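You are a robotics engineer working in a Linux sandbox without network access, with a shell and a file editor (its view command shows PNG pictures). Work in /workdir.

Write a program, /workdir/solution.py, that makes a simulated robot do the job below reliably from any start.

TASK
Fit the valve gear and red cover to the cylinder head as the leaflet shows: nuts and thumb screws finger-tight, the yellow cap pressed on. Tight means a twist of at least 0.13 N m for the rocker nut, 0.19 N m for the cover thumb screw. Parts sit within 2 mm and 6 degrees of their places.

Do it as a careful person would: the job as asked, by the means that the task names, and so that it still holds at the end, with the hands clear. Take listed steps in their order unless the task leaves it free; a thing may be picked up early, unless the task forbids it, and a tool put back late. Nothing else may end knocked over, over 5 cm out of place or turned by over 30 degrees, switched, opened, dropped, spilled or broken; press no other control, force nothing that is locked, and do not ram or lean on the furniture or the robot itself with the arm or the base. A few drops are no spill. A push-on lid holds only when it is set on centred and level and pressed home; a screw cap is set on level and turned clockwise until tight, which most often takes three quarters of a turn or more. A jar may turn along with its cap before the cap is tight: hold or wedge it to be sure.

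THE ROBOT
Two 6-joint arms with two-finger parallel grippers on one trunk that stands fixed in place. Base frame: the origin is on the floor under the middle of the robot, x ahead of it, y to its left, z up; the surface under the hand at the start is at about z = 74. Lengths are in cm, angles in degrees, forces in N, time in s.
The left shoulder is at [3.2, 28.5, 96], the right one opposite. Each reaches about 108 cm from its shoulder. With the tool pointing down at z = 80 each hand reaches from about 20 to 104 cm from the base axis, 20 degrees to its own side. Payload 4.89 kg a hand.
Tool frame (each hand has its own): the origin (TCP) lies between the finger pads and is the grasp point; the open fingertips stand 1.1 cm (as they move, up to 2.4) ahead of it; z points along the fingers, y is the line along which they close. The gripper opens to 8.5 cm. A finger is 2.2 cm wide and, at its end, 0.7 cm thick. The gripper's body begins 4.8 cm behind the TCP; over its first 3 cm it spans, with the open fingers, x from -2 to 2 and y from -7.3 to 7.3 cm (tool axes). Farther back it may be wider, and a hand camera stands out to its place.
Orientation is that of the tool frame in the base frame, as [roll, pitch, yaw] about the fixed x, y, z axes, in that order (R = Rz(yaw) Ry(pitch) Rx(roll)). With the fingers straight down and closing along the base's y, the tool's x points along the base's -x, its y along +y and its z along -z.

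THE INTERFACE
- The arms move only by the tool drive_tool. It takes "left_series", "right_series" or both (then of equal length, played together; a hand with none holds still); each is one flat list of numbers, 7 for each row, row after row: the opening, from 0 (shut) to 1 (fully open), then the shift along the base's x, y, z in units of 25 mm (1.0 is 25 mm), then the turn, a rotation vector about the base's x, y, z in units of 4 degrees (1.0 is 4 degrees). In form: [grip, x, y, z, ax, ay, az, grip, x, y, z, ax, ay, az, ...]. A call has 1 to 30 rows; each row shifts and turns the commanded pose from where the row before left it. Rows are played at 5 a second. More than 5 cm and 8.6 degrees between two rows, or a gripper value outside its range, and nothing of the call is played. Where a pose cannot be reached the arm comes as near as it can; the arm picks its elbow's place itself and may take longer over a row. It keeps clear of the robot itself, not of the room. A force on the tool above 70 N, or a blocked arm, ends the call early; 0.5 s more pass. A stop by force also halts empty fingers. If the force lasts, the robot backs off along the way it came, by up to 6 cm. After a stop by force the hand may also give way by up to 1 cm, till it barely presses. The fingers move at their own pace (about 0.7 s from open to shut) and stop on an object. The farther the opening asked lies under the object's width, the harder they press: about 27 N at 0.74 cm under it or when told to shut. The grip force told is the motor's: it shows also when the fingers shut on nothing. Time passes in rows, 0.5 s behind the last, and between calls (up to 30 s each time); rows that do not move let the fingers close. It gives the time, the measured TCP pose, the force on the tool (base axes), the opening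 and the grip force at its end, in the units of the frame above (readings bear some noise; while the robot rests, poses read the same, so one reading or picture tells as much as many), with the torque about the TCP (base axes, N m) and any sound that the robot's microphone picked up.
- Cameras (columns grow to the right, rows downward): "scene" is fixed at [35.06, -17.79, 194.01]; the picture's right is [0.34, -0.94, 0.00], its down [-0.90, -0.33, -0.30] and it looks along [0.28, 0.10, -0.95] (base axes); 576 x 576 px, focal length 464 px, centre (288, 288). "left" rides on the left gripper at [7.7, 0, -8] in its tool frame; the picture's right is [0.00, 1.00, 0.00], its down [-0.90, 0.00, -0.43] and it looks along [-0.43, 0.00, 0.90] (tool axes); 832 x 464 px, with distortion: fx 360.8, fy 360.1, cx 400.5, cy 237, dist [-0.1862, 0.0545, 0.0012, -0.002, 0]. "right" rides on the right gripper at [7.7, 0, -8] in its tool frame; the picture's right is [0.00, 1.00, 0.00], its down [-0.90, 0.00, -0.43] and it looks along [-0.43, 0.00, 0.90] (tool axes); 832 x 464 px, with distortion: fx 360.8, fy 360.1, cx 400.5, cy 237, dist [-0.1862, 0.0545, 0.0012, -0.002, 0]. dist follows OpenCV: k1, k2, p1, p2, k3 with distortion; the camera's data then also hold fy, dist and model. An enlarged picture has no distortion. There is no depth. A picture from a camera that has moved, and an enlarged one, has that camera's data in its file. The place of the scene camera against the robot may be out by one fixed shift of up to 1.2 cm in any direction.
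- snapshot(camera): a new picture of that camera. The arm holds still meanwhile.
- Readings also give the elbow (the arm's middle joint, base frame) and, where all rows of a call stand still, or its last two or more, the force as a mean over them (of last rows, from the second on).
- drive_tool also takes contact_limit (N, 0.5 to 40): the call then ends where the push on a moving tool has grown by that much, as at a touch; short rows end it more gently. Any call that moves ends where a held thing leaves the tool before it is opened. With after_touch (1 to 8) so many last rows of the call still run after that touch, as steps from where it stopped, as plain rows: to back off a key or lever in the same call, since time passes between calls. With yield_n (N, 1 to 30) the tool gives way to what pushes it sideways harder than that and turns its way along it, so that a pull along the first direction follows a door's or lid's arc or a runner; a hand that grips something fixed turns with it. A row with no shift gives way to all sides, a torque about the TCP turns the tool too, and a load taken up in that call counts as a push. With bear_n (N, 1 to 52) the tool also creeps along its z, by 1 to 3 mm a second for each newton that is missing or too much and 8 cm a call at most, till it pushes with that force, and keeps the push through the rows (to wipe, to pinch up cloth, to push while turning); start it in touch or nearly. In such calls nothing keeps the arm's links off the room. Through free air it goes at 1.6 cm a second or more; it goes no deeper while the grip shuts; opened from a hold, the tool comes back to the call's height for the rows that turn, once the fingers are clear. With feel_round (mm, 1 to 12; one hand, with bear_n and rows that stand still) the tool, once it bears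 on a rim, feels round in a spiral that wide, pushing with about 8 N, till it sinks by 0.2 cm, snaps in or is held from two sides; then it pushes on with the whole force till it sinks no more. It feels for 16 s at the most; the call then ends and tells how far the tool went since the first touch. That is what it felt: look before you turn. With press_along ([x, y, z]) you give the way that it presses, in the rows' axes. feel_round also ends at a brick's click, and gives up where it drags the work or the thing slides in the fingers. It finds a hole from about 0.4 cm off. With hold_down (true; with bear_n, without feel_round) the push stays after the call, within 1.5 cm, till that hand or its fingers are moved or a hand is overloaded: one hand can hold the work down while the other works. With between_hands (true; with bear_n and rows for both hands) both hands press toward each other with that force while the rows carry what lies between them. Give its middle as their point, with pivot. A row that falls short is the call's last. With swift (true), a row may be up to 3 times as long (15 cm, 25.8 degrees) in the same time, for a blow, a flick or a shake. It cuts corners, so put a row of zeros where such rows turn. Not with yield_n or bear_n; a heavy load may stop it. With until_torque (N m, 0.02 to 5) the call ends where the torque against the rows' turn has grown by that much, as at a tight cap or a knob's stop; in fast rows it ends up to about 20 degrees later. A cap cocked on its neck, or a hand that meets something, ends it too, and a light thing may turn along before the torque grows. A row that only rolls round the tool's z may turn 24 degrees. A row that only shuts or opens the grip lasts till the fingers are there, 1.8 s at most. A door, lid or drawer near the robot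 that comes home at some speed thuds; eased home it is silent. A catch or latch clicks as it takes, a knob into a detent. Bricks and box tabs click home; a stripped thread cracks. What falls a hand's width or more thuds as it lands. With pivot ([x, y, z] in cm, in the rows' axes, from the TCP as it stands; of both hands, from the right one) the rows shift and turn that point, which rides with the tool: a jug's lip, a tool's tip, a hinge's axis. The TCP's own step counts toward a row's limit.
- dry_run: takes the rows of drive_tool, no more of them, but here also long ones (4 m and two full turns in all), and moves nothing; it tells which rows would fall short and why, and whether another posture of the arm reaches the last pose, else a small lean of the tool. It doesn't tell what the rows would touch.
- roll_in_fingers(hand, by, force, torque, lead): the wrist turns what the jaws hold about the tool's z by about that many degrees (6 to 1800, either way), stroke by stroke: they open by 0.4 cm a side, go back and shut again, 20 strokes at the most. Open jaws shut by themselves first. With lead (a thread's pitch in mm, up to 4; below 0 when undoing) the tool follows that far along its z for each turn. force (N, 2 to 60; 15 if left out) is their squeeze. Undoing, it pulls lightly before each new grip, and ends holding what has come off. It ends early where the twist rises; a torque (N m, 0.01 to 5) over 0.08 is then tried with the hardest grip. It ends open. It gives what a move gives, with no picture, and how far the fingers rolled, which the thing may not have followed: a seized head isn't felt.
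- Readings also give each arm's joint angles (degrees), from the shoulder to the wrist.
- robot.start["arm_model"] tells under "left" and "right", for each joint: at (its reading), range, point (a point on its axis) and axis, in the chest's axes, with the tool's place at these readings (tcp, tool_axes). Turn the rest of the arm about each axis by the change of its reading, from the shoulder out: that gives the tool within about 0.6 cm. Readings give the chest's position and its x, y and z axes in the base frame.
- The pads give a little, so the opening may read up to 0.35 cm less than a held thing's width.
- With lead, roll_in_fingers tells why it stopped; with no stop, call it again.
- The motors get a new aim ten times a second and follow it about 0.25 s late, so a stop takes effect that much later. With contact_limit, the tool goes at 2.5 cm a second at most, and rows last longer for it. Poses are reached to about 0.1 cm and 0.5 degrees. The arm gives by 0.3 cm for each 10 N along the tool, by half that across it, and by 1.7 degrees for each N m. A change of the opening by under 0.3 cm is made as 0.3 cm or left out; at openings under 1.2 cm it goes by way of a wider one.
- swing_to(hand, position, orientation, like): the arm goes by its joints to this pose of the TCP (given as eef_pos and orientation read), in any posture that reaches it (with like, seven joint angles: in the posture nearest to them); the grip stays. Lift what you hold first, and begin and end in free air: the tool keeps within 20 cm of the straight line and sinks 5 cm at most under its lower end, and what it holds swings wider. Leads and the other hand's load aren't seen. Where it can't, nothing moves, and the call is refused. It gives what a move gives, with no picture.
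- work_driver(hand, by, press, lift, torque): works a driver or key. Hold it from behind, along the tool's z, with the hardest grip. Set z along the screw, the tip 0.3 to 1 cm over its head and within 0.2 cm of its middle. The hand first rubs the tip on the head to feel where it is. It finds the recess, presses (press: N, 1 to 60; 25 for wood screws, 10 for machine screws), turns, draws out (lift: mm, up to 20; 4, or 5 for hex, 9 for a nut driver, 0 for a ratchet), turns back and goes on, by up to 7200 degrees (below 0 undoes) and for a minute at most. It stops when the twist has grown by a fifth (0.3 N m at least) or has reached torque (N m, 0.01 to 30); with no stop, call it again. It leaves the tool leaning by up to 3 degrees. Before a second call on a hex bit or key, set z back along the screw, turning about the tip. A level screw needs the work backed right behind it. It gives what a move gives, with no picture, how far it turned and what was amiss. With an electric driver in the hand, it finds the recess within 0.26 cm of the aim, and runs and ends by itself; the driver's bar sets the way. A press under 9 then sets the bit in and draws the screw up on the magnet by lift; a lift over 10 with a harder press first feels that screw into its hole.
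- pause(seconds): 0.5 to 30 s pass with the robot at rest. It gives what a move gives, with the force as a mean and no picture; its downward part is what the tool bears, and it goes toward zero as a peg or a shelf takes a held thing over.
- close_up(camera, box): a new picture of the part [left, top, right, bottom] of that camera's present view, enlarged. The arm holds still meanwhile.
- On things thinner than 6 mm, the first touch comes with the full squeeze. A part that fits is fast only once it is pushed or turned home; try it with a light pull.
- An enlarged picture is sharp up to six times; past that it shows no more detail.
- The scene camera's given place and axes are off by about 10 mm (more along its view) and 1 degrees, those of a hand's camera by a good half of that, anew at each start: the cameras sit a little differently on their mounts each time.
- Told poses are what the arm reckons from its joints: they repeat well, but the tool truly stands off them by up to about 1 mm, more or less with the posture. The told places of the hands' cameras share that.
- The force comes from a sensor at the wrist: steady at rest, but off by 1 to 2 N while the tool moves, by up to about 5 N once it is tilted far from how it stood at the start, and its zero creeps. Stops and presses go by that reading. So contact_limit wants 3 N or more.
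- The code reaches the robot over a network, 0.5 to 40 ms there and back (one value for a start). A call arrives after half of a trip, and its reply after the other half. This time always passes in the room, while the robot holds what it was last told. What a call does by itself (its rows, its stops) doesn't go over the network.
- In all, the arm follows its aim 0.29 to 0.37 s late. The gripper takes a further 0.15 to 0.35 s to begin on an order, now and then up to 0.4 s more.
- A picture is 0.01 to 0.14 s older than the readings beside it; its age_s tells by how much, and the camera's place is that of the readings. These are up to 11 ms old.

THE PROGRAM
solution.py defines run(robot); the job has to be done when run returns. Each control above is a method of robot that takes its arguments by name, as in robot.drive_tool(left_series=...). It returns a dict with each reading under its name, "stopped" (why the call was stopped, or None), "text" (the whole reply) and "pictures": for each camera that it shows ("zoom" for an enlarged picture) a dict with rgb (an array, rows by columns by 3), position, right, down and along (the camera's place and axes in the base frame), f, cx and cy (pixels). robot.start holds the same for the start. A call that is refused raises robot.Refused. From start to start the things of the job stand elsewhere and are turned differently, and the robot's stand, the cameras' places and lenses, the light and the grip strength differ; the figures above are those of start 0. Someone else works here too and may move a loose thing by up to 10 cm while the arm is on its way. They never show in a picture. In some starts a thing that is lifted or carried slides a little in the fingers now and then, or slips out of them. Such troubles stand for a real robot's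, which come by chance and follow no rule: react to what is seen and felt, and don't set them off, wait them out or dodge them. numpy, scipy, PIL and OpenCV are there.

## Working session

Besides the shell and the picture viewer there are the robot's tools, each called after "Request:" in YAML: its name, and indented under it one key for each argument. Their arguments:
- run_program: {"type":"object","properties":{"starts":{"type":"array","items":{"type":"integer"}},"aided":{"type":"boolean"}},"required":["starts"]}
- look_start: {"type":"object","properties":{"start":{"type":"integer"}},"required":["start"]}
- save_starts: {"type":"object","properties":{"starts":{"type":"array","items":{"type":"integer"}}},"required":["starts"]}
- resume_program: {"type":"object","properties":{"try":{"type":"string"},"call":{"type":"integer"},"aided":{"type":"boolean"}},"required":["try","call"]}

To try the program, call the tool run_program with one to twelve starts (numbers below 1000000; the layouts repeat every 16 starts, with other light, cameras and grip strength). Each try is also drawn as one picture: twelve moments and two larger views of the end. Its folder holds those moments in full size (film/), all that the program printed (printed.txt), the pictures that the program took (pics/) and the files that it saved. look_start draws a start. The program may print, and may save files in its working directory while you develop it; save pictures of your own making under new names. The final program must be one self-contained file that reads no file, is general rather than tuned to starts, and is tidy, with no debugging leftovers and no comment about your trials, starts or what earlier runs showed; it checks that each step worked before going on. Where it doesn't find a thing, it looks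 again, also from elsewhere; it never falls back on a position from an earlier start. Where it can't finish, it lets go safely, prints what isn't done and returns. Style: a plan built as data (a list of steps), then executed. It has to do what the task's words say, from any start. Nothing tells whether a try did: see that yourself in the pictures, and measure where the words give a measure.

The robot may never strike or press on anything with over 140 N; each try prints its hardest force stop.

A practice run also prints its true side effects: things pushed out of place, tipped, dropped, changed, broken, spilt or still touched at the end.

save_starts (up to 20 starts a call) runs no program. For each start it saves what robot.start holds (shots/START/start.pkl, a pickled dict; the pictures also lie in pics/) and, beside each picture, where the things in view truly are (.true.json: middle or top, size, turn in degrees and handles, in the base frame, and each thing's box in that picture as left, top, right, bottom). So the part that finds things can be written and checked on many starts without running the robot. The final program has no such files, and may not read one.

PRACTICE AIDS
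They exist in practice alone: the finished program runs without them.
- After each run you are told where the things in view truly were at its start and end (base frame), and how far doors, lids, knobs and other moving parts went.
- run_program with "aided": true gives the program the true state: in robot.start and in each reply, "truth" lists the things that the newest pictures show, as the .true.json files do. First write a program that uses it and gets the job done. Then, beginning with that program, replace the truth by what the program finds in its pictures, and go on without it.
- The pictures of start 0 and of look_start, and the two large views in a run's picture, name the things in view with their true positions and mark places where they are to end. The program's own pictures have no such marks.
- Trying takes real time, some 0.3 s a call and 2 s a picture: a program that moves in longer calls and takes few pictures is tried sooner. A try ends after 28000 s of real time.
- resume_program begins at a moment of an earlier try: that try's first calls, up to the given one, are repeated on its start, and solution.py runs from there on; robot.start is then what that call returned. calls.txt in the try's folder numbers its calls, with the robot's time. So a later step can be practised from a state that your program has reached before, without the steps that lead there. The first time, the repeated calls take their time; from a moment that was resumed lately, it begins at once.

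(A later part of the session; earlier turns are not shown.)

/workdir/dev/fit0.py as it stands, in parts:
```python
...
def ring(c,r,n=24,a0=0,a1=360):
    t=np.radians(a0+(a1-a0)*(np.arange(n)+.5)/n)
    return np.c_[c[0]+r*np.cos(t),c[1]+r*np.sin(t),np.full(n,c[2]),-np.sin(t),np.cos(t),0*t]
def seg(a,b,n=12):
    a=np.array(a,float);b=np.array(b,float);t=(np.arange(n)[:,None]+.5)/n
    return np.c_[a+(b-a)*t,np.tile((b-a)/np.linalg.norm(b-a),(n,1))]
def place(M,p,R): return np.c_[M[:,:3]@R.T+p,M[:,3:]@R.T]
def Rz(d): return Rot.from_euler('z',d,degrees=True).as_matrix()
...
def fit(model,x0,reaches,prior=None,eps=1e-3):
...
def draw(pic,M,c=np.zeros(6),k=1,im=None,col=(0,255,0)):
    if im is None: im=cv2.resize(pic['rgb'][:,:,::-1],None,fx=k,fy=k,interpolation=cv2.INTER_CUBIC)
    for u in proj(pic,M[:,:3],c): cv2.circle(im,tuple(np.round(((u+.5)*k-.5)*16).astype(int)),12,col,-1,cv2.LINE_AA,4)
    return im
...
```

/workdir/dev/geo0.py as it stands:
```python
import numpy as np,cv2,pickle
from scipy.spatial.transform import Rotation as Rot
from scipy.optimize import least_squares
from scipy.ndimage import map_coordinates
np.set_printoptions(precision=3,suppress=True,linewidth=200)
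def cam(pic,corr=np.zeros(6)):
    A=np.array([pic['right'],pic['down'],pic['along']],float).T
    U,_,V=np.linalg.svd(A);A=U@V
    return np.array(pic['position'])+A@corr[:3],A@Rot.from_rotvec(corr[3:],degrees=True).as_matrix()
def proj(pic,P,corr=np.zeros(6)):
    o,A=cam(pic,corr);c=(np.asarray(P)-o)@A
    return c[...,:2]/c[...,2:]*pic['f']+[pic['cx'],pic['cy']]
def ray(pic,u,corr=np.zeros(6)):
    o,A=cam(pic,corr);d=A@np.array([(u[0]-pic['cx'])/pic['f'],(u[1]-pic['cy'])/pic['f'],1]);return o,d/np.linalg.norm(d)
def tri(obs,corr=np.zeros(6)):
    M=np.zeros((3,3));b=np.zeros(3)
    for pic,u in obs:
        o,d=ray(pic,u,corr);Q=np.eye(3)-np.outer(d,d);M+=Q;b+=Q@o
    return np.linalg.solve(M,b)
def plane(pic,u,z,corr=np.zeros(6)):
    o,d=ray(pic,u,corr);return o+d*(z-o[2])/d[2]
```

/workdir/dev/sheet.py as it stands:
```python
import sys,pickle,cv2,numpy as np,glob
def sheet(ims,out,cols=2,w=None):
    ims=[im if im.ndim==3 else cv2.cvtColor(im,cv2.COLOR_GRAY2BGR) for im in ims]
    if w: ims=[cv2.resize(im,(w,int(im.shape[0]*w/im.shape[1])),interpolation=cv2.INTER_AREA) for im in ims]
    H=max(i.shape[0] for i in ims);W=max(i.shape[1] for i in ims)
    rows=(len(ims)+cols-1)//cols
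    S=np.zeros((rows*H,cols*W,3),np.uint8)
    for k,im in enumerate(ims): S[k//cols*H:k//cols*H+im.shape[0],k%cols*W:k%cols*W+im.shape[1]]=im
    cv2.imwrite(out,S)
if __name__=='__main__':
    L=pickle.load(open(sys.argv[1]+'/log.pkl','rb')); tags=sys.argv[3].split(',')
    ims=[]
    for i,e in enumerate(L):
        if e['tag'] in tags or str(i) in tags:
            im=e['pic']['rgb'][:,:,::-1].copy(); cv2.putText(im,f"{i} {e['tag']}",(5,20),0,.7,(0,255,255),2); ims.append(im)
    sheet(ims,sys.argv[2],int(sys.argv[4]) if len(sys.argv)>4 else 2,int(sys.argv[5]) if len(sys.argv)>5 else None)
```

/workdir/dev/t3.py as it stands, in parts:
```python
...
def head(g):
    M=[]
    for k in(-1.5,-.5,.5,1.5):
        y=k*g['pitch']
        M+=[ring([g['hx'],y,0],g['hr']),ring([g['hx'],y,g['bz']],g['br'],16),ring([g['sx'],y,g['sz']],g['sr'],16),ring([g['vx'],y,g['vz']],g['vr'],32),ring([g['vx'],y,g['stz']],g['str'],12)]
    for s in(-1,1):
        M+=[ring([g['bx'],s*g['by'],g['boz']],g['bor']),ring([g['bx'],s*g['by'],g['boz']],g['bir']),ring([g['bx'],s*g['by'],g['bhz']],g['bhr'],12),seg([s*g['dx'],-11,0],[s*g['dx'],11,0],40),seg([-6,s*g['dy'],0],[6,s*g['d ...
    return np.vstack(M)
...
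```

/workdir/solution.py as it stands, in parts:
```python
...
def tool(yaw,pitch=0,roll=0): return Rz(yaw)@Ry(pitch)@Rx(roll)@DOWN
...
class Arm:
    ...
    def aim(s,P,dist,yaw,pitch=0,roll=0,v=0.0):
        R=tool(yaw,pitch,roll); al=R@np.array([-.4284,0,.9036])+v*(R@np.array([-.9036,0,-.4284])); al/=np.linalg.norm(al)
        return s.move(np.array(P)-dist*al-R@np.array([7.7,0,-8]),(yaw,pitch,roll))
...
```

View /workdir/view/a.png

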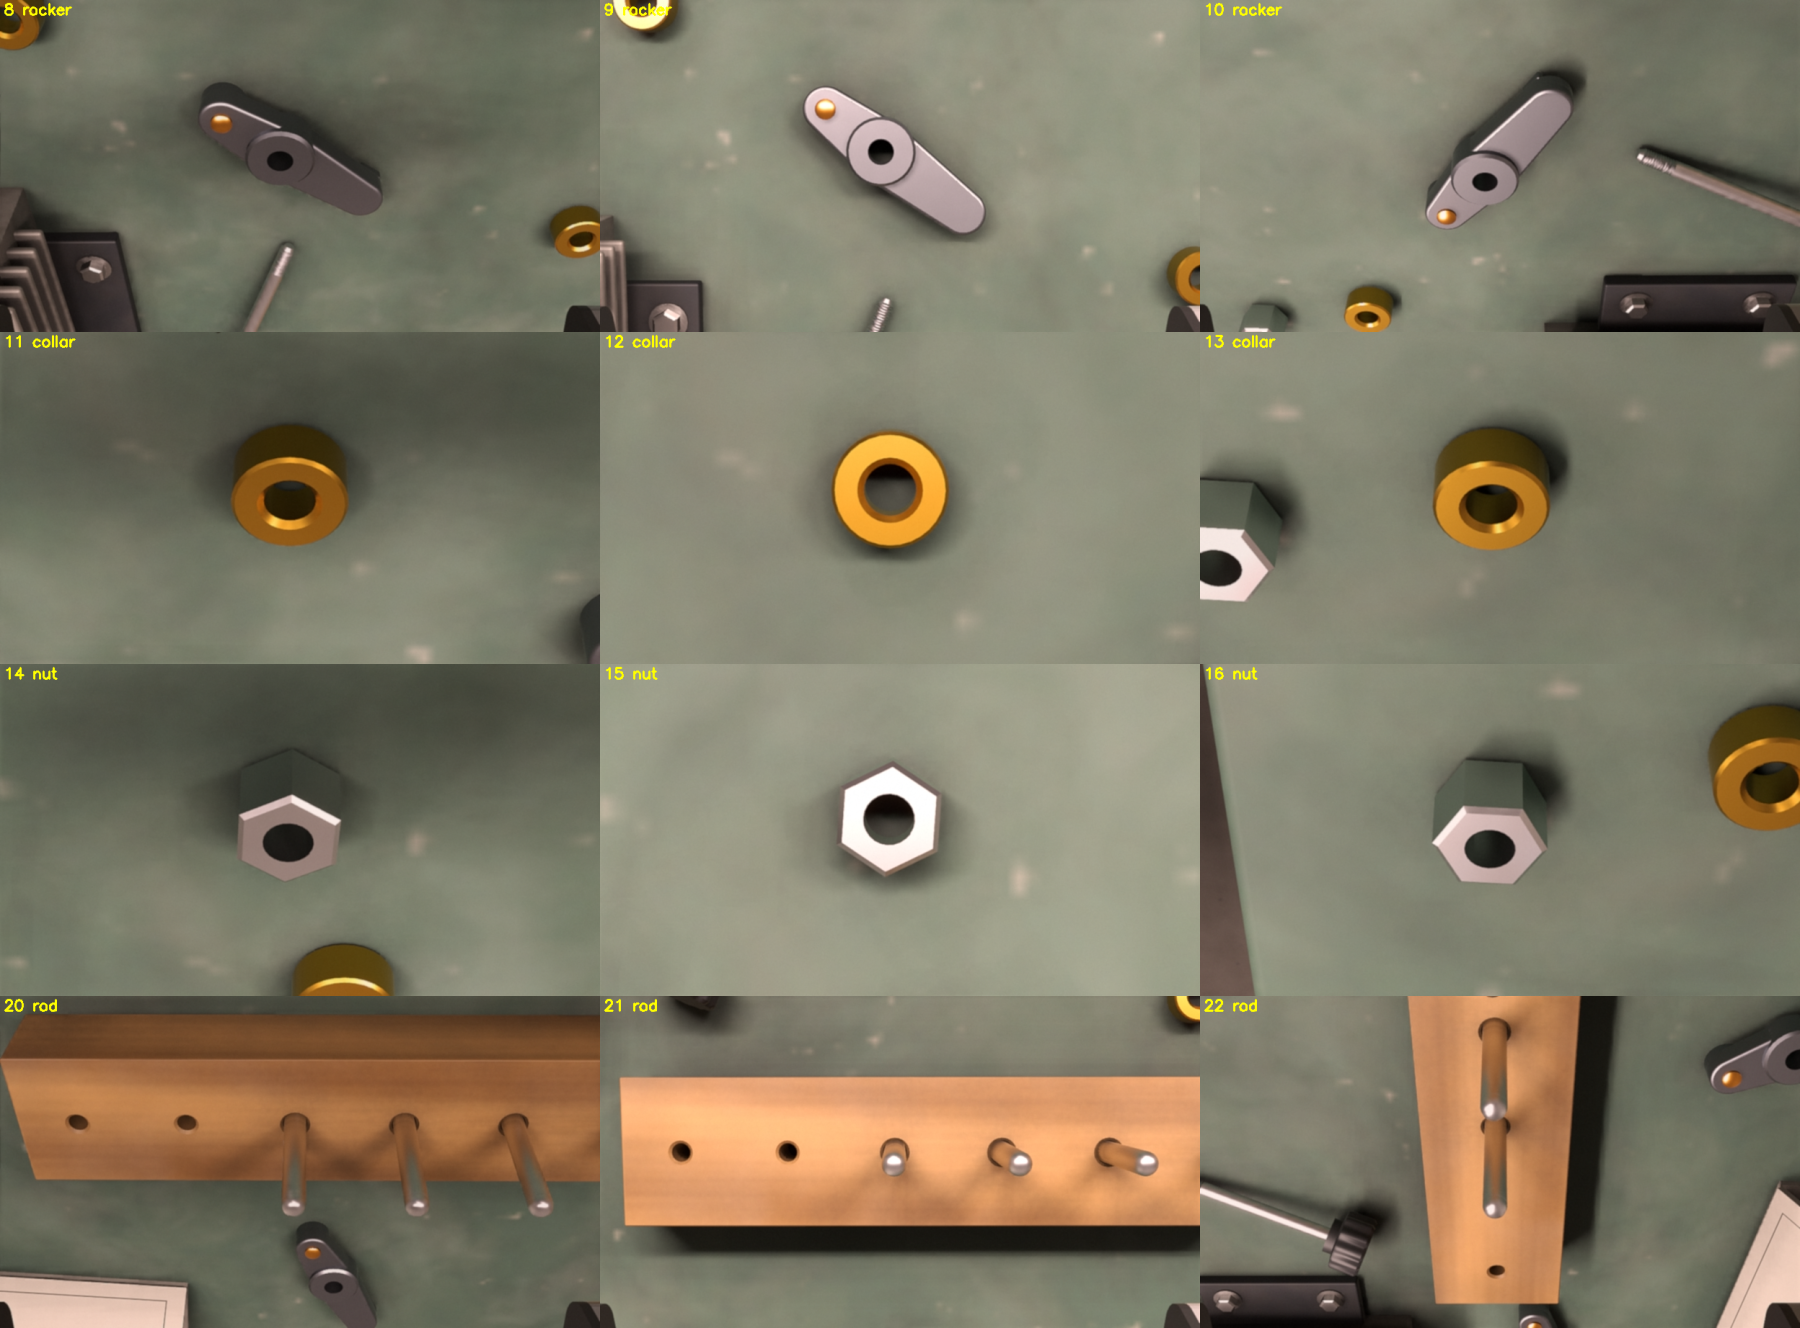

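```bash
cd /workdir/dev; cat > t11.py <<'E'
from fit0 import *
import sheet
L=pickle.load(open('../runs/006_start2/log.pkl','rb'))
CL=np.array([0.272,0.12,-0.43,0.001,-0.317,-0.001]);CR=np.array([-0.264,0.802,0.075,0.115,-0.582,-0.328])
P=lambda i:L[i]['pic']; ims=[]
def go(name,f,g0,pose,idx,C,pr=.05,reach=[8,6,4,3,2,2,2],show=(0,1)):
    def model(x): M=place(f(x[3:]),[x[0],x[1],74],Rz(x[2])); return [(P(i),C,M) for i in idx]
    x,r,G=fit(model,np.r_[pose,g0],reach,prior=np.r_[1,1,5,[pr]*len(g0)]); print(name,x,np.median(abs(r)))
    for k in show: p,c,M=model(x)[k]; ims.append(draw(p,M,c,2)[150:750,400:1260])
def rocker(g):
    rh,zh,rb,za,r1,r2,hw,x1,x2,rd,zd=g
    M=[ring([0,0,zh],rh,40),ring([0,0,zh],rb,24),ring([x1,0,za],r1,16,100,260),ring([x2,0,za],r2,16,-80,80),ring([x1,0,zd],rd,12)]
    for s in(-1,1): M+=[seg([x1,s*r1,za],[-1,s*(hw+(r1-hw)/-x1),za],10),seg([x2,s*r2,za],[1,s*(hw+(r2-hw)/x2),za],16)]
    return np.vstack(M)
go('rocker',rocker,[1.17,1.45,.43,1.2,.75,.75,1.05,-2.4,3.6,.33,1.3],[58.12,23.8,53],(8,9,10),CL)
def collar(g):
    ro,zo,rc,zc,rb,zb,rt=g
    return np.vstack([ring([0,0,zo],ro,40),ring([0,0,zc],rc,30),ring([0,0,zb],rb,24),ring([0,0,zc],rt,40)])
go('collar',collar,[1,.9,.57,1,.44,.87,.92],[52.97,15.59,0],(11,12,13),CL,show=(0,))
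def nut(g):
    a,za,b,zb,rb=g; M=[ring([0,0,zb],rb,24)]
    for k in range(6):
        for r,z in((a,za),(b,zb)): M+=[place(seg([r,-r*.5,z],[r,r*.5,z],6),0,Rz(60*k))]
    return np.vstack(M)
go('nut',nut,[.85,1.3,.76,1.4,.43],[48.23,14.57,26],(14,15,16),CL,show=(0,))
def cap(g):
    a,za,b,zb=g; return np.vstack([ring([0,0,za],a,40),ring([0,0,zb],b,40)])
go('cap',cap,[1.92,1.85,2.08,1.7],[57.76,-21.85,0],(26,27,28),CR,show=(1,))
def block(g):
    hw,hl,z,r1,r2=g
    return np.vstack([seg([-hw,-12,z],[-hw,0,z],20),seg([hw,-12,z],[hw,0,z],20),seg([-2.5,-hl,z],[2.5,-hl,z],20)]+[ring([0,y,z],r1,16) for y in(-10,-6)]+[ring([0,y,z],r2,16) for y in(-2,2,6)])
go('block',block,[2.75,12.15,3.1,.42,.52],[78,31,0],(20,21,22),CL,show=(1,))
sheet.sheet(ims,'../view/a.png',3,600)
E
python3 t11.py
```

```text
rocker [58.123 23.805 52.987  1.099  1.455  0.439  1.027  0.733  0.727  1.03  -2.398  3.595  0.355  1.258] 0.37357144519901875
collar [52.97  15.59  -0.     0.988  0.873  0.557  0.959  0.455  0.826  0.94 ] 0.6690365783005291
nut [48.232 14.562 25.722  0.846  1.257  0.767  1.359  0.427] 0.49213776419862104
cap [ 57.78  -21.873  -0.001   2.103   2.      2.103   1.998] 0.1649365746956695
block [77.962 30.995 -0.176  2.795 12.145  3.103  0.397  0.533] 0.39456556519524416
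```

View /workdir/view/a.png

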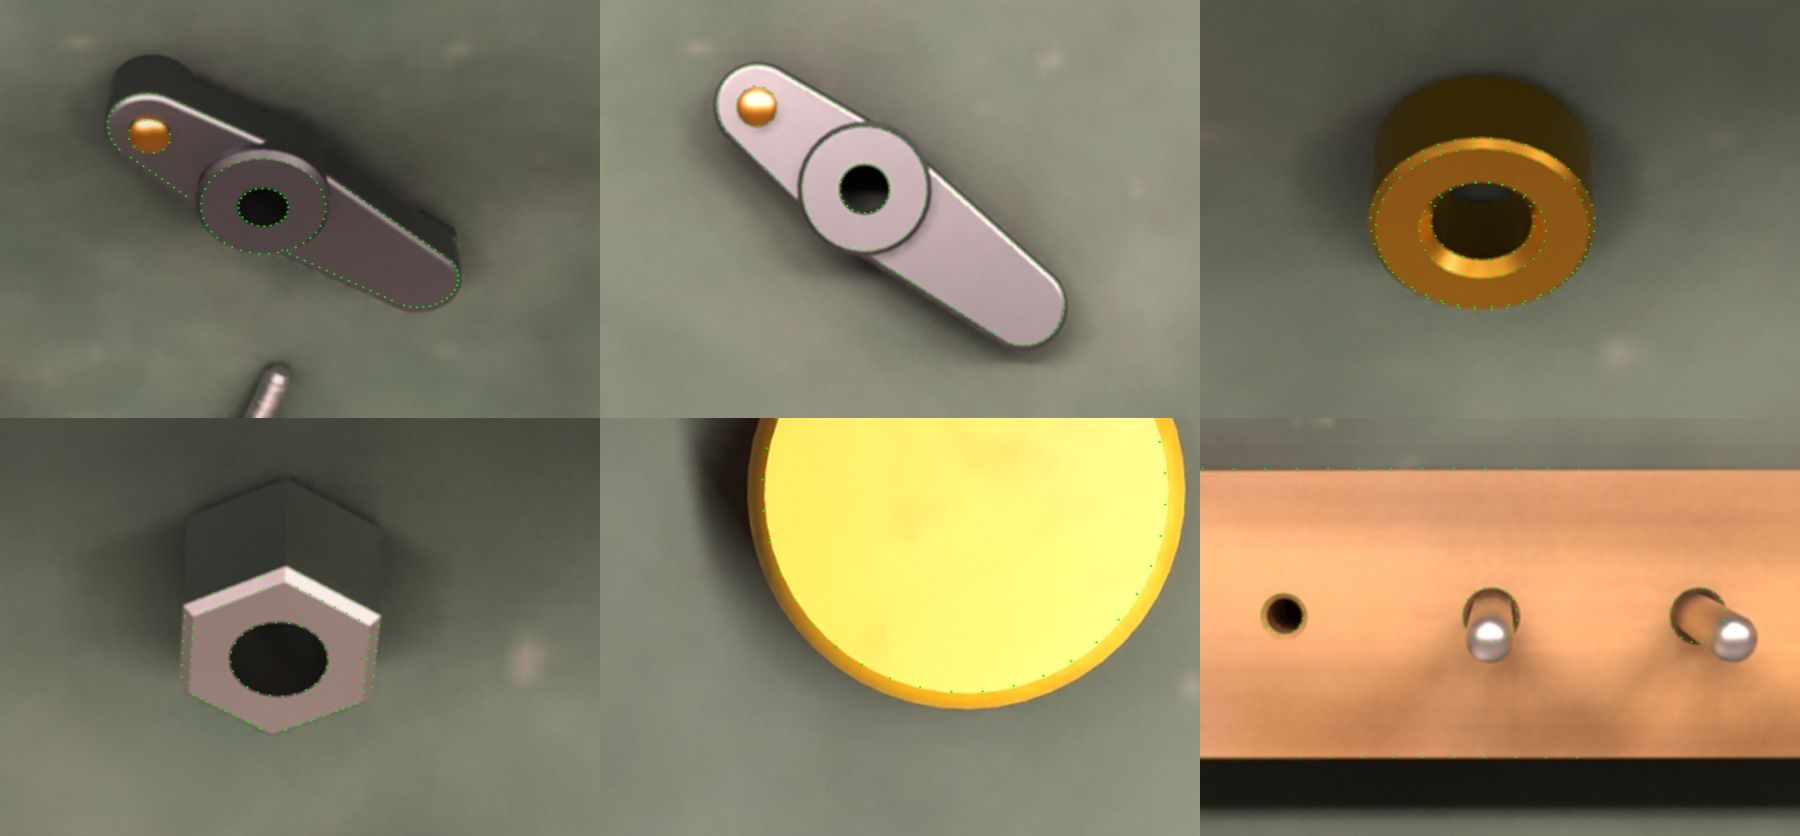

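```bash
mkdir -p /workdir/src; cd /workdir/src; cat > 10_geometry.py <<'E'
"""Fit the valve gear, the red cover and the yellow cap to the cylinder head.

Everything is found by matching edge models to the pictures of the hand cameras, which are first
calibrated on the head itself. Lengths are in cm, angles in degrees, forces in N, twists in N m.
"""
from dataclasses import dataclass, field
from itertools import product
from typing import Callable

import cv2
import numpy as np
from scipy.spatial.transform import Rotation

TABLE = 74.0
X, Y, Z = np.eye(3)


class Trouble(Exception):
    """Something did not work out; the text says what."""


# ---------------------------------------------------------------- geometry

def turn(vector):
    """The rotation matrix for a rotation vector in degrees."""
    return Rotation.from_rotvec(np.array(vector, float), degrees=True).as_matrix()


def turn_vector(matrix):
    return Rotation.from_matrix(matrix).as_rotvec(degrees=True)


def unit(vector):
    return vector / np.linalg.norm(vector)


def angle_between(a, b):
    return np.degrees(np.arctan2(np.linalg.norm(np.cross(a, b)), a @ b))


def turn_onto(a, b):
    """The shortest rotation that takes direction a to direction b."""
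    return turn(unit(np.cross(a, b) + 1e-12) * angle_between(a, b))


def wrap(angle, period=360):
    return (angle + period / 2) % period - period / 2


def grid(*axes):
    return np.stack(np.meshgrid(*axes, indexing="ij"), -1).reshape(-1, len(axes))


def span(low, high, step):
    """Evenly spaced values from low to high, at most step apart."""
    return np.linspace(low, high, int(np.ceil((high - low) / step - 1e-6)) + 1)


class Pose:
    """A frame with origin p and axes R; @ composes frames and carries points."""

    def __init__(self, p=(0, 0, 0), R=np.eye(3)):
        self.p, self.R = np.array(p, float), R

    def __matmul__(self, other):
        if isinstance(other, Pose):
            return Pose(self @ other.p, self.R @ other.R)
        return np.asarray(other) @ self.R.T + self.p

    def inverse(self):
        return Pose(-self.p @ self.R, self.R.T)

    def shifted(self, shift):
        return Pose(self.p + shift, self.R)

    def raised(self, height):
        return self.shifted(height * Z)

    def turned(self, matrix, about):
        return Pose(about + matrix @ (self.p - about), matrix @ self.R)

    @property
    def axis(self):
        return self.R[:, 2]

    @property
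    def yaw(self):
        return np.degrees(np.arctan2(-self.R[0, 1], self.R[1, 1]))


def pointing_down(yaw, tilt=0):
    """Tool axes; yaw 0 has the camera on the robot's side, tilt swings the fingers toward it."""
    return turn(yaw * Z) @ turn(tilt * Y) @ np.diag([-1.0, 1, -1])


E
cat > 20_shapes.py <<'E'
# ---------------------------------------------------------------- what the things look like
# An edge sample is a row of: point, tangent, the normals of the two faces that meet there (it
# shows if either faces the camera), and for the rim of a round body its radius and bearing.

def edge_rows(points, tangents, face, wall):
    """Samples of a level edge on a top (face 1) or bottom (-1), with an outer wall or without."""
    faces = np.tile(face * Z, (len(points), 1))
    walls = np.cross(tangents, Z) if wall else faces
    return np.c_[points, tangents, faces, walls, np.zeros((len(points), 2))]


def circle(radius, z, at=(0, 0), face=1, wall=False, arc=(0, 360), count=20):
    angles = np.radians(arc[0] + (arc[1] - arc[0]) * (np.arange(count) + 0.5) / count)
    outward = np.c_[np.cos(angles), np.sin(angles), np.zeros(count)]
    return edge_rows([*at, z] + radius * outward, np.cross(Z, outward), face, wall)


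def line(a, b, face=1, wall=False, count=10):
    a, b = np.array(a, float), np.array(b, float)
    points = a + (b - a) * (np.arange(count)[:, None] + 0.5) / count
    return edge_rows(points, np.tile(unit(b - a), (count, 1)), face, wall)


def polygon(corners, z, face=1, wall=False, spacing=0.25):
    return np.vstack([line([*a, z], [*b, z], face, wall, round(np.hypot(*np.subtract(b, a)) / spacing))
                      for a, b in zip(corners, np.roll(corners, -1, 0))])


def rectangle(x, y):
    return [(x, -y), (x, y), (-x, y), (-x, -y)]


def hexagon(flat):
    return [(turn((30 + 60 * k) * Z) @ X)[:2] * flat / np.cos(np.pi / 6) for k in range(6)]


def round_rim(radius, heights, bearings=(0, 180)):
    """The outline of a round body about the z axis: both sides of a barrel, or a ball's end."""
    return np.array([[0, 0, z, *Z, *X, *-X, radius, np.radians(bearing)]
                     for z in heights for bearing in bearings])


def box(x, y, z):
    return grid(x, y, z).astype(float)


def drum(radius, z, at=(0, 0)):
    return np.vstack([circle(radius, height, at, arc=(-22.5, 337.5), count=8)[:, :3] for height in z])


@dataclass(eq=False)
class Shape:
    name: str
    edges: np.ndarray
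    solids: list                        # the corner points of convex pieces
    tints: dict                         # colour name -> points that show this colour
    symmetry: float = 360               # the turn about z after which it looks the same; 0 if round
    grip: np.ndarray = field(default_factory=lambda: np.zeros(3))   # the point to hold it by
    width: float = 0.0                  # between the fingers
    drop: float = 0.0                   # how far the fingertips reach below the grip point
    rests: tuple = ((np.eye(3), 0.0),)  # the ways it lies: axes, and height of the grip point

    @property
    def radius(self):
        return np.linalg.norm(self.edges[:, :3] - self.grip, axis=1).max()


@dataclass(eq=False)
class Thing:
    shape: Shape
    pose: Pose
    score: float = 0.0

    @property
    def point(self):
        return self.pose @ self.shape.grip


STATIONS = (-7.2, -2.4, 2.4, 7.2)       # along the head, whose frame lies in the middle of its deck
BOSSES = (-9.6, 9.6)
HOLE_X, STUD_X, VALVE_X = -2.8, -0.4, 3.2
DECK, STUD_TOP, BOSS_TOP = 5.8, 5.84, 1.21

HEAD = Shape(
    "cylinder head",
    edges=np.vstack(
        [rows for y in STATIONS for rows in (
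            circle(0.635, 0, (HOLE_X, y)), circle(0.428, -0.19, (HOLE_X, y), count=14),
            circle(0.34, STUD_TOP, (STUD_X, y), count=14),
            circle(1.255, 2.165, (VALVE_X, y), count=32), circle(0.313, 2.67, (VALVE_X, y), count=10))]
        + [rows for y in BOSSES for rows in (
            circle(0.805, BOSS_TOP, (0, y)), circle(0.683, BOSS_TOP, (0, y)), circle(0.307, 0.81, (0, y), count=10))]
        + [polygon(rectangle(6.4, 12), 0, spacing=0.55)]),
    solids=[box((-7.2, 7.2), (-12.8, 12.8), (-DECK, 0)), box((-4.5, 4.5), (-15.3, 15.3), (-DECK, -4.6))]
    + [solid for y in STATIONS for solid in (
        drum(0.4, (0, STUD_TOP), (STUD_X, y)), drum(0.95, (0, 2.5), (STUD_X, y)), drum(1.3, (0, 2.7), (VALVE_X, y)))]
    + [drum(0.8, (0, BOSS_TOP), (0, y)) for y in BOSSES],
    tints={}, rests=((np.eye(3), DECK),))

LEAFLET = Shape(
    "leaflet",
    edges=np.vstack([line((0, -21, 0.2), (0, 21, 0.2), count=60)]
                    + [line((0, y, 0.2), (9, y, 15.8), count=20) for y in (-21, 21)]),
    solids=[box((1.5 * k, 30 - 1.5 * k), (-21, 21), (0, 2.6 * (k + 1))) for k in range(10)],
    tints={"paper": grid([0.35], span(-20, 20, 2), [0.8]), "mat": grid([-1.5], span(-20, 20, 2), [0])})

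BLOCK_HOLES = (-2, 2, 6, 10)
BLOCK = Shape(
    "pushrod block",
    edges=np.vstack([polygon(rectangle(2.8, 12.15), 3.14, spacing=0.6)]
                    + [circle(0.53, 3.14, (0, y), count=10) for y in BLOCK_HOLES]
                    + [circle(0.4, 3.14, (0, y), count=10) for y in (-10, -6)]),
    solids=[box((-2.8, 2.8), (-12.15, 12.15), (0, 3.14))],
    tints={"wood": grid((-2, 2), span(-11, 11, 2), [3.14])})

PUSHROD = Shape(
    "pushrod",
    edges=np.vstack([round_rim(0.4, span(0.5, 6.7, 0.25)), round_rim(0.4, [6.8], span(15, 165, 15)),
                     round_rim(0.4, [0.4], span(195, 345, 15))]),
    solids=[drum(0.4, (1.8 * k, 1.8 * k + 1.8)) for k in range(4)],
    tints={"metal": grid([0], [0], span(0.5, 6.7, 0.5))},
    symmetry=0, grip=6.2 * Z, width=0.8, drop=0.9, rests=((turn(90 * Y), 0.4),))

ROCKER = Shape(
    "rocker",
    edges=np.vstack(
        [circle(1.1, 1.5, count=28), circle(0.435, 1.5, count=28), circle(0.35, 1.28, (-2.4, 0), count=10),
         circle(0.73, 1.07, (-2.4, 0), arc=(100, 260), count=10), circle(0.73, 1.07, (3.6, 0), arc=(-80, 80), count=10)]
        + [rows for side in (-1, 1) for rows in (
            line((-2.4, 0.73 * side, 1.07), (-1.0, 0.9 * side, 1.07), count=6),
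            line((3.6, 0.73 * side, 1.07), (1.0, 0.95 * side, 1.07), count=10))]),
    solids=[drum(1.2, (0, 1.5)), box((-3.2, 4.4), (-0.9, 0.9), (0, 1.2))],
    tints={"metal": grid((-1.6, 1.6, 2.4, 3.2), (-0.3, 0.3), [1.07]), "brass": grid([-2.4], (-0.12, 0.12), [1.3])},
    grip=0.85 * Z, width=2.4, drop=0.6, rests=((np.eye(3), 0.85),))

COLLAR = Shape(
    "collar",
    edges=np.vstack([circle(1.0, 0.91, wall=True, count=28), circle(0.56, 1.0), circle(0.45, 0.87),
                     circle(1.0, 0.09, face=-1, wall=True, count=28), round_rim(1.0, (0.25, 0.5, 0.75))]),
    solids=[drum(1.0, (0, 1.0))],
    tints={"brass": circle(0.76, 0.95, count=12)[:, :3]},
    symmetry=0, grip=0.6 * Z, width=2.0, drop=0.4, rests=((np.eye(3), 0.6),))

NUT = Shape(
    "nut",
    edges=np.vstack([polygon(hexagon(0.85), 1.3, wall=True), polygon(hexagon(0.767), 1.4),
                     circle(0.427, 1.4, count=36)]),
    solids=[drum(0.95, (0, 1.4))],
    tints={"metal": circle(0.62, 1.4, count=12)[:, :3]},
    symmetry=60, grip=0.8 * Z, width=1.7, drop=0.55, rests=((np.eye(3), 0.8),))

COVER = Shape(
    "cover",
    edges=np.vstack(
        [circle(1.55, 9.8, count=28), circle(1.28, 9.8, count=28), polygon(rectangle(5.68, 11.1), 7.05, spacing=0.9)]
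        + [rows for y in BOSSES for rows in (
            circle(0.94, 7.5, (0, y), count=14), circle(0.586, 7.5, (0, y), count=14), circle(0.32, 7.18, (0, y), count=10))]
        + [line((side * x + rim, -8, 7.37), (side * x + rim, 8, 7.37), count=12)
           for side, x, rim in product((-1, 1), (2.8, 3.6, 4.4), (-0.135, 0.135))]),
    solids=[box((-5.8, 5.8), (-11.2, 11.2), (0, 7.4)), drum(1.65, (0, 9.8))],
    tints={"red": grid((-2, 2, -5.1, 5.1), span(-9, 9, 3), [7.3])},
    symmetry=180, grip=8.7 * Z, width=3.3, drop=1.1, rests=((np.eye(3), 8.7),))

SCREW = Shape(
    "thumb screw",
    edges=np.vstack([round_rim(0.275, span(0.7, 7.0, 0.25)), round_rim(1.36, span(7.9, 8.75, 0.17)),
                     round_rim(0.15, [0.17], span(210, 330, 30)),
                     circle(1.33, 8.9, wall=True, count=24), circle(1.33, 7.75, face=-1, wall=True, count=24)]),
    solids=[drum(1.4, (7.3, 8.95))] + [drum(0.3, (1.8 * k, 1.8 * k + 1.9)) for k in range(4)],
    tints={"metal": grid([0], [0], span(1, 6.5, 0.5)), "black": circle(0.6, 8.33, count=8)[:, :3]},
    symmetry=0, grip=8.33 * Z, width=2.7, drop=1.15, rests=((turn(81.7 * Y), 1.38),))

CAP = Shape(
    "cap",
    edges=np.vstack([circle(2.1, 1.9, count=40), circle(2.25, 1.75, wall=True, count=40),
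                     circle(2.25, 0.0, face=-1, wall=True, count=40), round_rim(2.25, (0.4, 0.9, 1.4))]),
    solids=[drum(2.25, (0, 1.9))],
    tints={"brass": circle(1.4, 1.9, count=12)[:, :3]},
    symmetry=0, grip=1.1 * Z, width=4.5, drop=0.75, rests=((np.eye(3), 1.1),))


# ---------------------------------------------------------------- the gripper and what is in its way

def finger_reach(opening):
    """How far the fingertips stand ahead of the TCP."""
    return np.interp(opening, (0, 2.5, 4, 6, 8.5), (2.4, 2.35, 2.2, 1.9, 1.1))


def finger_boxes(opening):
    tip, half = finger_reach(opening), opening / 2
    return [(x, (side * half, side * (half + thick)), (tip - back, tip - front))
            for side in (-1, 1)
            for x, thick, front, back in (((-1.1, 1.1), 0.7, 0, 3.9), ((-1.1, 1.1), 1.4, 0.65, 3.9),
                                          ((-1.45, 1.45), 3.45, 3.7, 7))]


HAND_BOXES = (((-2.3, 2.3), (-7.5, 7.5), (-10, -4.8)), ((-4.2, 4.2), (-4.2, 4.2), (-17, -10)),
              ((-5.9, -3), (-2, 2), (-12.8, -8.1)), ((3, 10.4), (-1.8, 1.8), (-12.2, -7.6)))


def skin(boxes, step):
    """Points all over the faces of some boxes."""
    faces = []
    for limits in boxes:
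        axes = [span(*sorted(pair), step) for pair in limits]
        faces += [grid(*axes[:k], axes[k][[0, -1]], *axes[k + 1:]) for k in range(3)]
    return np.unique(np.vstack(faces).round(3), axis=0)


HAND_SKIN = skin(HAND_BOXES, 1.5)


def gripper_skin(opening):
    return np.vstack([skin(finger_boxes(opening), 0.75), HAND_SKIN])


class Obstacles:
    """Things as eight-sided columns that stand on the table."""

    def __init__(self, things):
        normals, offsets, tops, bounds = [], [], [], []
        for thing in things:
            sides = circle(1, 0, arc=(thing.pose.yaw - 22.5, thing.pose.yaw + 337.5), count=8)[:, :2]
            for solid in thing.shape.solids:
                corners = thing.pose @ solid
                normals.append(sides)
                offsets.append((corners[:, :2] @ sides.T).max(0))
                bounds.append([corners.min(0), corners.max(0)])
        self.normals, self.offsets = np.reshape(normals, (-1, 8, 2)), np.reshape(offsets, (-1, 8))
        self.low, self.high = np.reshape(bounds, (-1, 2, 3)).transpose(1, 0, 2)

    def gaps(self, points, most=3.0):
        """Each point's distance from the nearest column (below 0 inside), counted up to most."""
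        gaps = np.full(len(points), most)
        near = np.all(self.high + most > points.min(0), 1) & np.all((self.low - most < points.max(0))[:, :2], 1)
        for normals, offsets, top in zip(self.normals[near], self.offsets[near], self.high[near, 2]):
            low = np.flatnonzero(points[:, 2] < top + most)
            beside = (points[low, :2] @ normals.T - offsets).max(1)
            gaps[low] = np.minimum(gaps[low], np.maximum(beside, points[low, 2] - top))
        return gaps

    def in_sight(self, points, eye):
        """Which points can be seen from the eye."""
        rays = (eye - points) / (eye[2] - points[:, 2:])
        return np.all([self.gaps(points + rise * rays, 0.1) > 0 for rise in span(0.4, 10, 0.8)], 0)


E
cat > 40_arm.py <<'E'
# ---------------------------------------------------------------- the arms

CAMERA = Pose((7.7, 0, -8), turn(-25.5 * Y) @ turn(90 * Z))     # as mounted, in the tool frame
PICTURE = np.array([832, 464])
FULL_OPENING = 8.5
BALL = np.array([unit(p) for p in grid(*[(-1, 0, 1)] * 3) if p.any()])


class Arm:
    """One arm with its gripper and its camera."""

    TOOL, WRIST, OFFSET, REACH = 24.2, 10.0, 13.4, 81.3

    def __init__(self, robot, side):
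        self.robot, self.side = robot, side
        self.sign = 1 if side == "left" else -1
        chest = Pose(robot.start["chest position"], np.array(robot.start["chest axes"]).T)
        self.shoulder = chest @ robot.start["arm_model"][side]["point"][0]
        self.mount = CAMERA
        self.white = np.ones(3)
        self.read(robot.start, retake=True)
        self.asked = self.opening
        self.load = None                # what the hand holds, placed in the tool frame

    def read(self, reply, retake=False):
        """Note the readings of a reply; retake if the call has chosen its own last pose."""
        turned = Rotation.from_euler("xyz", reply[self.side + "_orientation"], degrees=True)
        self.pose = Pose(reply[self.side + "_eef_pos"], turned.as_matrix())
        self.force = np.array(reply[self.side + "_wrist_force"])
        self.moment = np.array(reply[self.side + "_moment"])
        self.opening = reply[self.side + "_grip_width"]
        self.stopped = reply["stopped"]
        self.aim = self.pose if retake else Pose(self.pose.p, self.aim.R)

    # ---- kinematics

    def wrist(self, p, axis):
        """The centres of the three wrist joints, from the tool back, for a TCP and a tool axis."""
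        last = p - self.TOOL * axis
        x, y, _ = last - self.shoulder
        heading = np.arctan2(y, x) + self.sign * np.arcsin(min(1, self.OFFSET / np.hypot(x, y)))
        across = np.array([-np.sin(heading), np.cos(heading), 0])
        middle = last - self.WRIST * unit(np.cross(axis, across))
        return last, middle, middle + self.sign * self.OFFSET * across

    def roll(self, pose):
        """The angle of the last joint."""
        last, middle, _ = self.wrist(pose.p, pose.axis)
        x, y, _ = (last - middle) @ pose.R
        return np.degrees(np.arctan2(-y, -x))

    def rolled(self, p, axis, roll):
        """The pose with this TCP, tool axis and angle of the last joint."""
        last, middle, _ = self.wrist(p, axis)
        x = turn(-roll * axis) @ unit(middle - last)
        return Pose(p, np.c_[x, np.cross(axis, x), axis])

    def slack(self, pose):
        """How much farther the arm could stretch; below 0 if it cannot take this pose."""
        _, middle, first = self.wrist(pose.p, pose.axis)
        if abs(self.roll(pose)) > 170 or abs(unit(first - middle) @ pose.axis) > 0.92:
            return -1.0
        stretch = np.linalg.norm(first - self.shoulder)
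        return min(self.REACH - stretch, stretch - 20)

    def body(self, pose, skin_points):
        """Points all over the gripper and the wrist."""
        return np.vstack([pose @ skin_points] + [joint + 7 * BALL for joint in self.wrist(pose.p, pose.axis)])

    def between(self, a, b, step):
        """Poses along the straight way from a to b that keep the last joint within its range."""
        rolls = np.array([self.roll(a), self.roll(b)])
        swing = np.hypot(rolls[1] - rolls[0], angle_between(a.axis, b.axis))
        swing = max(swing, np.linalg.norm(turn_vector(b.R @ a.R.T)))
        distance = np.linalg.norm(b.p - a.p)
        count = max(1, int(np.ceil(max(distance / step, (swing + min(swing, 1.5 * distance)) / 7.5))))
        shares = np.arange(1, count + 1) / count
        if swing < 1:
            return [Pose(a.p + share * (b.p - a.p), b.R) for share in shares]
        return [self.rolled(a.p + share * (b.p - a.p), unit(a.axis + share * (b.axis - a.axis)),
                            rolls @ (1 - share, share)) for share in shares]

    # ---- motion

    def drive(self, poses, **options):
        """Go through the poses, one a row. Tells whether the arm got to the end."""
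        for first in range(0, len(poses), 30):
            rows, before = [], self.aim if first == 0 else poses[first - 1]
            for pose in poses[first:first + 30]:
                rows += [self.asked / FULL_OPENING, *(pose.p - before.p) / 2.5, *turn_vector(pose.R @ before.R.T) / 4]
                before = pose
            reply = self.robot.drive_tool(**{self.side + "_series": [float(value) for value in rows]}, **options)
            self.aim = before
            self.read(reply, retake=bool(reply["stopped"]) or "bear_n" in options)
            if self.stopped:
                return False
        return True

    def move(self, goal, step=4.0, rest=0, **options):
        """Go straight to a pose, step cm a row, and stand still there for some rows."""
        goal = Pose(self.aim.p + np.round(goal.p - self.aim.p, 1), goal.R)
        return self.drive(self.between(self.aim, goal, step) + [goal] * rest, **options)

    def set_opening(self, opening):
        self.asked = float(np.clip(opening, 0, FULL_OPENING))
        self.drive([self.aim])

    # ---- camera

    def aimed(self, point, distance, axes):
        """The pose with these tool axes from which the camera sees the point, clear of the fingers."""
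        sight = (Pose(R=axes) @ self.mount) @ (distance * unit(Z - 0.15 * Y))
        return Pose(point - sight, axes)

    def look(self, point=None, size=None):
        """A picture of so many cm around a point, or of all that the camera sees above the fingers."""
        corners = np.array([90, 0, 710, 346])
        if point is not None:
            x, y, depth = (self.pose @ self.mount).inverse() @ point
            square = (x * x + y * y) / depth ** 2
            centre = 360.5 * np.array([x, y]) / depth * (1 - 0.186 * square + 0.0545 * square ** 2) + (400.5, 237)
            half = PICTURE / 2 * np.clip(360.5 * size / depth / PICTURE[1], 1 / 6, 1)
            centre = np.clip(centre, half, PICTURE - half)
            corners = np.r_[centre - half, centre + half]
        reply = self.robot.close_up(camera=self.side, box=[float(value) for value in corners])
        return View(reply["pictures"]["zoom"], self)


E
cat > 30_vision.py <<'E'
# ---------------------------------------------------------------- seeing
# Places and directions in a picture are complex numbers, column + i row.

class View:
    """An undistorted picture from a hand's camera."""

    def __init__(self, picture, arm):
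        self.arm, self.rgb = arm, np.asarray(picture["rgb"])
        self.f, self.centre = picture["f"], complex(picture["cx"], picture["cy"])
        axes = Rotation.from_matrix(np.c_[picture["right"], picture["down"], picture["along"]])
        self.tool = Pose(arm.pose.p, axes.as_matrix() @ CAMERA.R.T)
        self.levels = {}
        self.free = np.zeros(self.rgb.shape[:2], np.uint8)      # neither border nor finger
        self.free[3:-3, 3:-3] = 1
        for limits in finger_boxes(arm.opening):
            places, _ = self.project(self.tool @ box(*limits))
            hull = cv2.convexHull(np.c_[places.real, places.imag].round().astype(np.int32))
            cv2.fillConvexPoly(self.free, hull, 0)
            cv2.polylines(self.free, [hull], True, 0, max(1, round(self.f / 80)))

    @property
    def camera(self):
        return self.tool @ self.arm.mount

    def project(self, points):
        """Where points lie in the picture, and whether they show there."""
        x, y, depth = (self.camera.inverse() @ points).T
        places = self.f * (x + 1j * y) / np.maximum(depth, 1) + self.centre
        return places, lookup(self.free, places) > 0

    def trace(self, edges, axes, origins, camera=None):
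        """Places, normals and visibility of a shape's edges, a row for each origin; and px per cm."""
        camera = (camera or self.camera).inverse()
        edges = edges.astype(np.float32)
        points, tangents, face, wall = (edges[:, k:k + 3] @ (camera.R @ axes).T.astype(np.float32) for k in (0, 3, 6, 9))
        origins = (camera @ origins).astype(np.float32)
        x, y, depth = (origins[:, k, None] + points[:, k] for k in range(3))
        depth = np.maximum(depth, 1)
        rays = (x + 1j * y) / depth
        along = tangents[:, 0] + 1j * tangents[:, 1] - rays * tangents[:, 2]
        length = np.abs(along) + 1e-9
        normals = along / length * np.exp(1j * (edges[:, 13] - np.pi / 2)).astype(np.complex64)
        scale = np.float32(self.f) / depth
        places = np.float32(self.f) * rays + np.complex64(self.centre) + edges[:, 12] * scale * normals
        facing = np.minimum(*(origins @ normal.T + (points * normal).sum(1) for normal in (face, wall))) < 0
        return places, normals, facing & (length > 0.15) & (lookup(self.free, places) > 0), scale

    def level(self, pixels):
        """The picture shrunk by about so many pixels: the factor, its log colours, its edge directions."""
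        shrink = 2 ** (max(0, round(2 * np.log2(pixels))) / 2)
        if shrink not in self.levels:
            small = cv2.resize(self.rgb, None, fx=1 / shrink, fy=1 / shrink, interpolation=cv2.INTER_AREA)
            logs = np.log(cv2.GaussianBlur(small.astype(np.float32), (0, 0), 0.7) + 25)
            slope = cv2.Scharr(logs, -1, 1, 0, scale=1 / 32) + 1j * cv2.Scharr(logs, -1, 0, 1, scale=1 / 32)
            doubled, strength = (slope ** 2).mean(2), (np.abs(slope) ** 2).mean(2)
            real, imag, strength = (cv2.GaussianBlur(part, (0, 0), 0.8) for part in (doubled.real, doubled.imag, strength))
            self.levels[shrink] = logs, (real + 1j * imag) / (strength + 0.025 ** 2)
        return shrink, *self.levels[shrink]

    def colours(self, points):
        """White-balanced log colours at some points, and whether the points show."""
        places, shown = self.project(points)
        shrink, logs, _ = self.level(2)
        return np.log(np.maximum(np.exp(lookup(logs, (places + 0.5 + 0.5j) / shrink - 0.5 - 0.5j)) - 20, 1) / self.arm.white), shown

    def edge_offsets(self, places, normals, reach):
        """How far along each normal the best edge lies within reach pixels, and how clear it is."""
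        shrink, logs, _ = self.level(reach / 5)
        steps = np.arange(-np.ceil(reach / shrink) - 1, np.ceil(reach / shrink) + 1.1, 0.5)
        probes = ((places + 0.5 + 0.5j) / shrink - 0.5 - 0.5j)[:, None] + steps * normals[:, None]
        profile = sum(cv2.remap(logs, strip.real.astype(np.float32), strip.imag.astype(np.float32),
                                cv2.INTER_LINEAR, borderMode=cv2.BORDER_REPLICATE)
                      for strip in (probes + 1j * side * normals[:, None] for side in (-2, 0, 2))) / 3
        slope = np.linalg.norm(np.diff(np.exp(profile / 2), axis=1), axis=2)
        slope, steps = slope[:, 1:] + slope[:, :-1], steps[1:-1]
        before, here, after = slope[:, :-2], slope[:, 1:-1], slope[:, 2:]
        merit = here * ((here >= before) & (here > after)) * np.exp(-(steps[1:-1] * shrink / reach) ** 2)
        best = np.arange(len(places)), merit.argmax(1)
        vertex = 0.25 * (before - after)[best] / np.minimum((before - 2 * here + after)[best], -1e-6)
        return (steps[1:-1][best[1]] + np.clip(vertex, -0.5, 0.5)) * shrink, np.clip(merit[best] / 0.5, 0, 1) ** 2


def lookup(image, places):
    rows = np.clip(places.imag + 0.5, 0, image.shape[0] - 1).astype(np.int32)
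    columns = np.clip(places.real + 0.5, 0, image.shape[1] - 1).astype(np.int32)
    return image[rows, columns]


def match(views, edges, turns, spots, blur, anchor=np.zeros(3), obstacles=None):
    """How well the edges agree with the views (0 to 1), for each turn with the anchor at each spot."""
    total, count = np.zeros((2, len(turns), len(spots)))
    for view in views:
        shown = view.project(spots)[1] if obstacles else np.ones(len(spots), bool)
        if obstacles and shown.any():
            shown[shown] = obstacles.in_sight(spots[shown], view.camera.p)
        for chunk in np.array_split(np.flatnonzero(shown), 1 + shown.sum() // 1500) if shown.any() else ():
            depth = np.median((view.camera.inverse() @ spots[shown])[:, 2])
            shrink, _, directions = view.level(blur * view.f / max(depth, 1) / 1.2)
            for k, axes in enumerate(turns):
                places, normals, visible, _ = view.trace(edges, axes, spots[chunk] - axes @ anchor)
                found = lookup(directions, (places + 0.5 + 0.5j) / shrink - 0.5 - 0.5j)
                total[k, chunk] += ((found * normals.conj() ** 2).real * visible).sum(1)
                count[k, chunk] += visible.sum(1)
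    return total / np.maximum(count, 0.5 * len(edges))


def refine(views, edges, pose, spread, reaches, mount_spread=None, prior=None):
    """Fit a pose to the edges in the views; reaches (cm) are the searches from coarse to fine.

    The spread (3 shifts, 3 turns) says how far the pose may lie from the prior. With a
    mount_spread the camera's mount is fitted too, and kept.
    """
    arm, mount = views[0].arm, views[0].arm.mount
    prior = prior or pose
    spread = np.r_[spread, np.zeros(6) if mount_spread is None else mount_spread]
    free = np.flatnonzero(spread)
    state = np.r_[pose.p - prior.p, turn_vector(pose.R @ prior.R.T), np.zeros(6)]

    def traced(values):
        axes, remount = turn(values[3:6]) @ prior.R, Pose(values[6:9], turn(values[9:]))
        return [[part[0] for part in view.trace(edges, axes, prior.p[None] + values[:3], view.camera @ remount)]
                for view in views]

    for reach in reaches:
        here, nudged = traced(state), [traced(state + 0.02 * np.eye(12)[k]) for k in free]
        slopes, offsets, weights, widths = [], [], [], []
        for index, (view, (places, normals, visible, scale)) in enumerate(zip(views, here)):
            if not visible.any():
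                continue
            places, normals, scale = places[visible], normals[visible], scale[visible]
            pixels = max(reach * scale.mean(), 2.0)
            offset, weight = view.edge_offsets(places, normals, pixels)
            moves = np.array([other[index][0][visible] - places for other in nudged]) / 0.02
            slopes.append(((moves * normals.conj()).real / scale).T)
            offsets.append(offset / scale)
            weights.append(weight / (0.025 ** 2 + (0.6 / scale) ** 2))
            widths.append(pixels / scale)
        if not slopes:
            break
        slopes, offsets, weights, widths = map(np.concatenate, (slopes, offsets, weights, widths))
        change = np.zeros(len(free))
        for share in (1, 0.5, 0.33, 0.33):
            trust = weights / (1 + ((offsets - slopes @ change) / (share * widths)) ** 2) ** 2
            change = np.linalg.solve(slopes.T @ (slopes * trust[:, None]) + np.diag(spread[free] ** -2.0),
                                     slopes.T @ (trust * offsets) - state[free] / spread[free] ** 2)
        state[free] += change
    arm.mount = mount @ Pose(state[6:9], turn(state[9:]))
    return Pose(prior.p + state[:3], turn(state[3:6]) @ prior.R)


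E
cd /workdir; cat > dev/dbg.py <<'E'

# ---- debug wrapper (development only)
import pickle as _pk, time as _time
np.set_printoptions(precision=2,suppress=True,linewidth=200)
LOG=[]; TAG=['']
_vinit=View.__init__
def _view(self,picture,arm):
    _vinit(self,picture,arm)
    LOG.append(dict(tag=TAG[0],side=arm.side,p=arm.pose.p,R=arm.pose.R,opening=arm.opening,mount=(arm.mount.p,arm.mount.R),white=arm.white,
        pic={k:v for k,v in picture.items() if k!='rgb'},png=cv2.imencode('.png',self.rgb,[cv2.IMWRITE_PNG_COMPRESSION,1])[1]))
    self.index=len(LOG)-1
    with open('log.pkl','ab') as f: _pk.dump(LOG[-1],f)
    LOG[-1]=None
View.__init__=_view
E
cat > dev/e9.py <<'E'
def run(robot):
    for side in ('left','right'):
        A=Arm(robot,side); A.set_opening(8.5)
        for y,yaw in ((26,-25),(6,0),(34,0)) if side=='left' else ((26,-25),(6,0),(34,0)):
            A.move(Pose((54,A.sign*y,114),pointing_down(A.sign*yaw)),rest=2); TAG[0]='over'; v=A.look(); print(A.pose.p,A.stopped,round(A.roll(A.pose)),v.rgb.shape,round(v.f),turn_vector(v.tool.R@A.pose.R.T)) if y==6 else 0
        A.move(Pose((45,A.sign*52,114),pointing_down(0)))
E
cat src/10*.py src/20*.py src/30*.py src/40*.py dev/dbg.py dev/e9.py > solution.py; python3 -c "
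import solution as s
print(s.CAMERA.R.T, len(s.gripper_skin(3)), [ (x.name,len(x.edges)) for x in (s.HEAD,s.ROCKER,s.NUT,s.COVER,s.SCREW)])"; rm -rf runs/012_*
```

```text
[[ 0.    1.    0.  ]
 [-0.9   0.   -0.43]
 [-0.43  0.    0.9 ]] 961 [('cylinder head', 594), ('rocker', 118), ('nut', 84), ('cover', 352), ('thumb screw', 119)]
```

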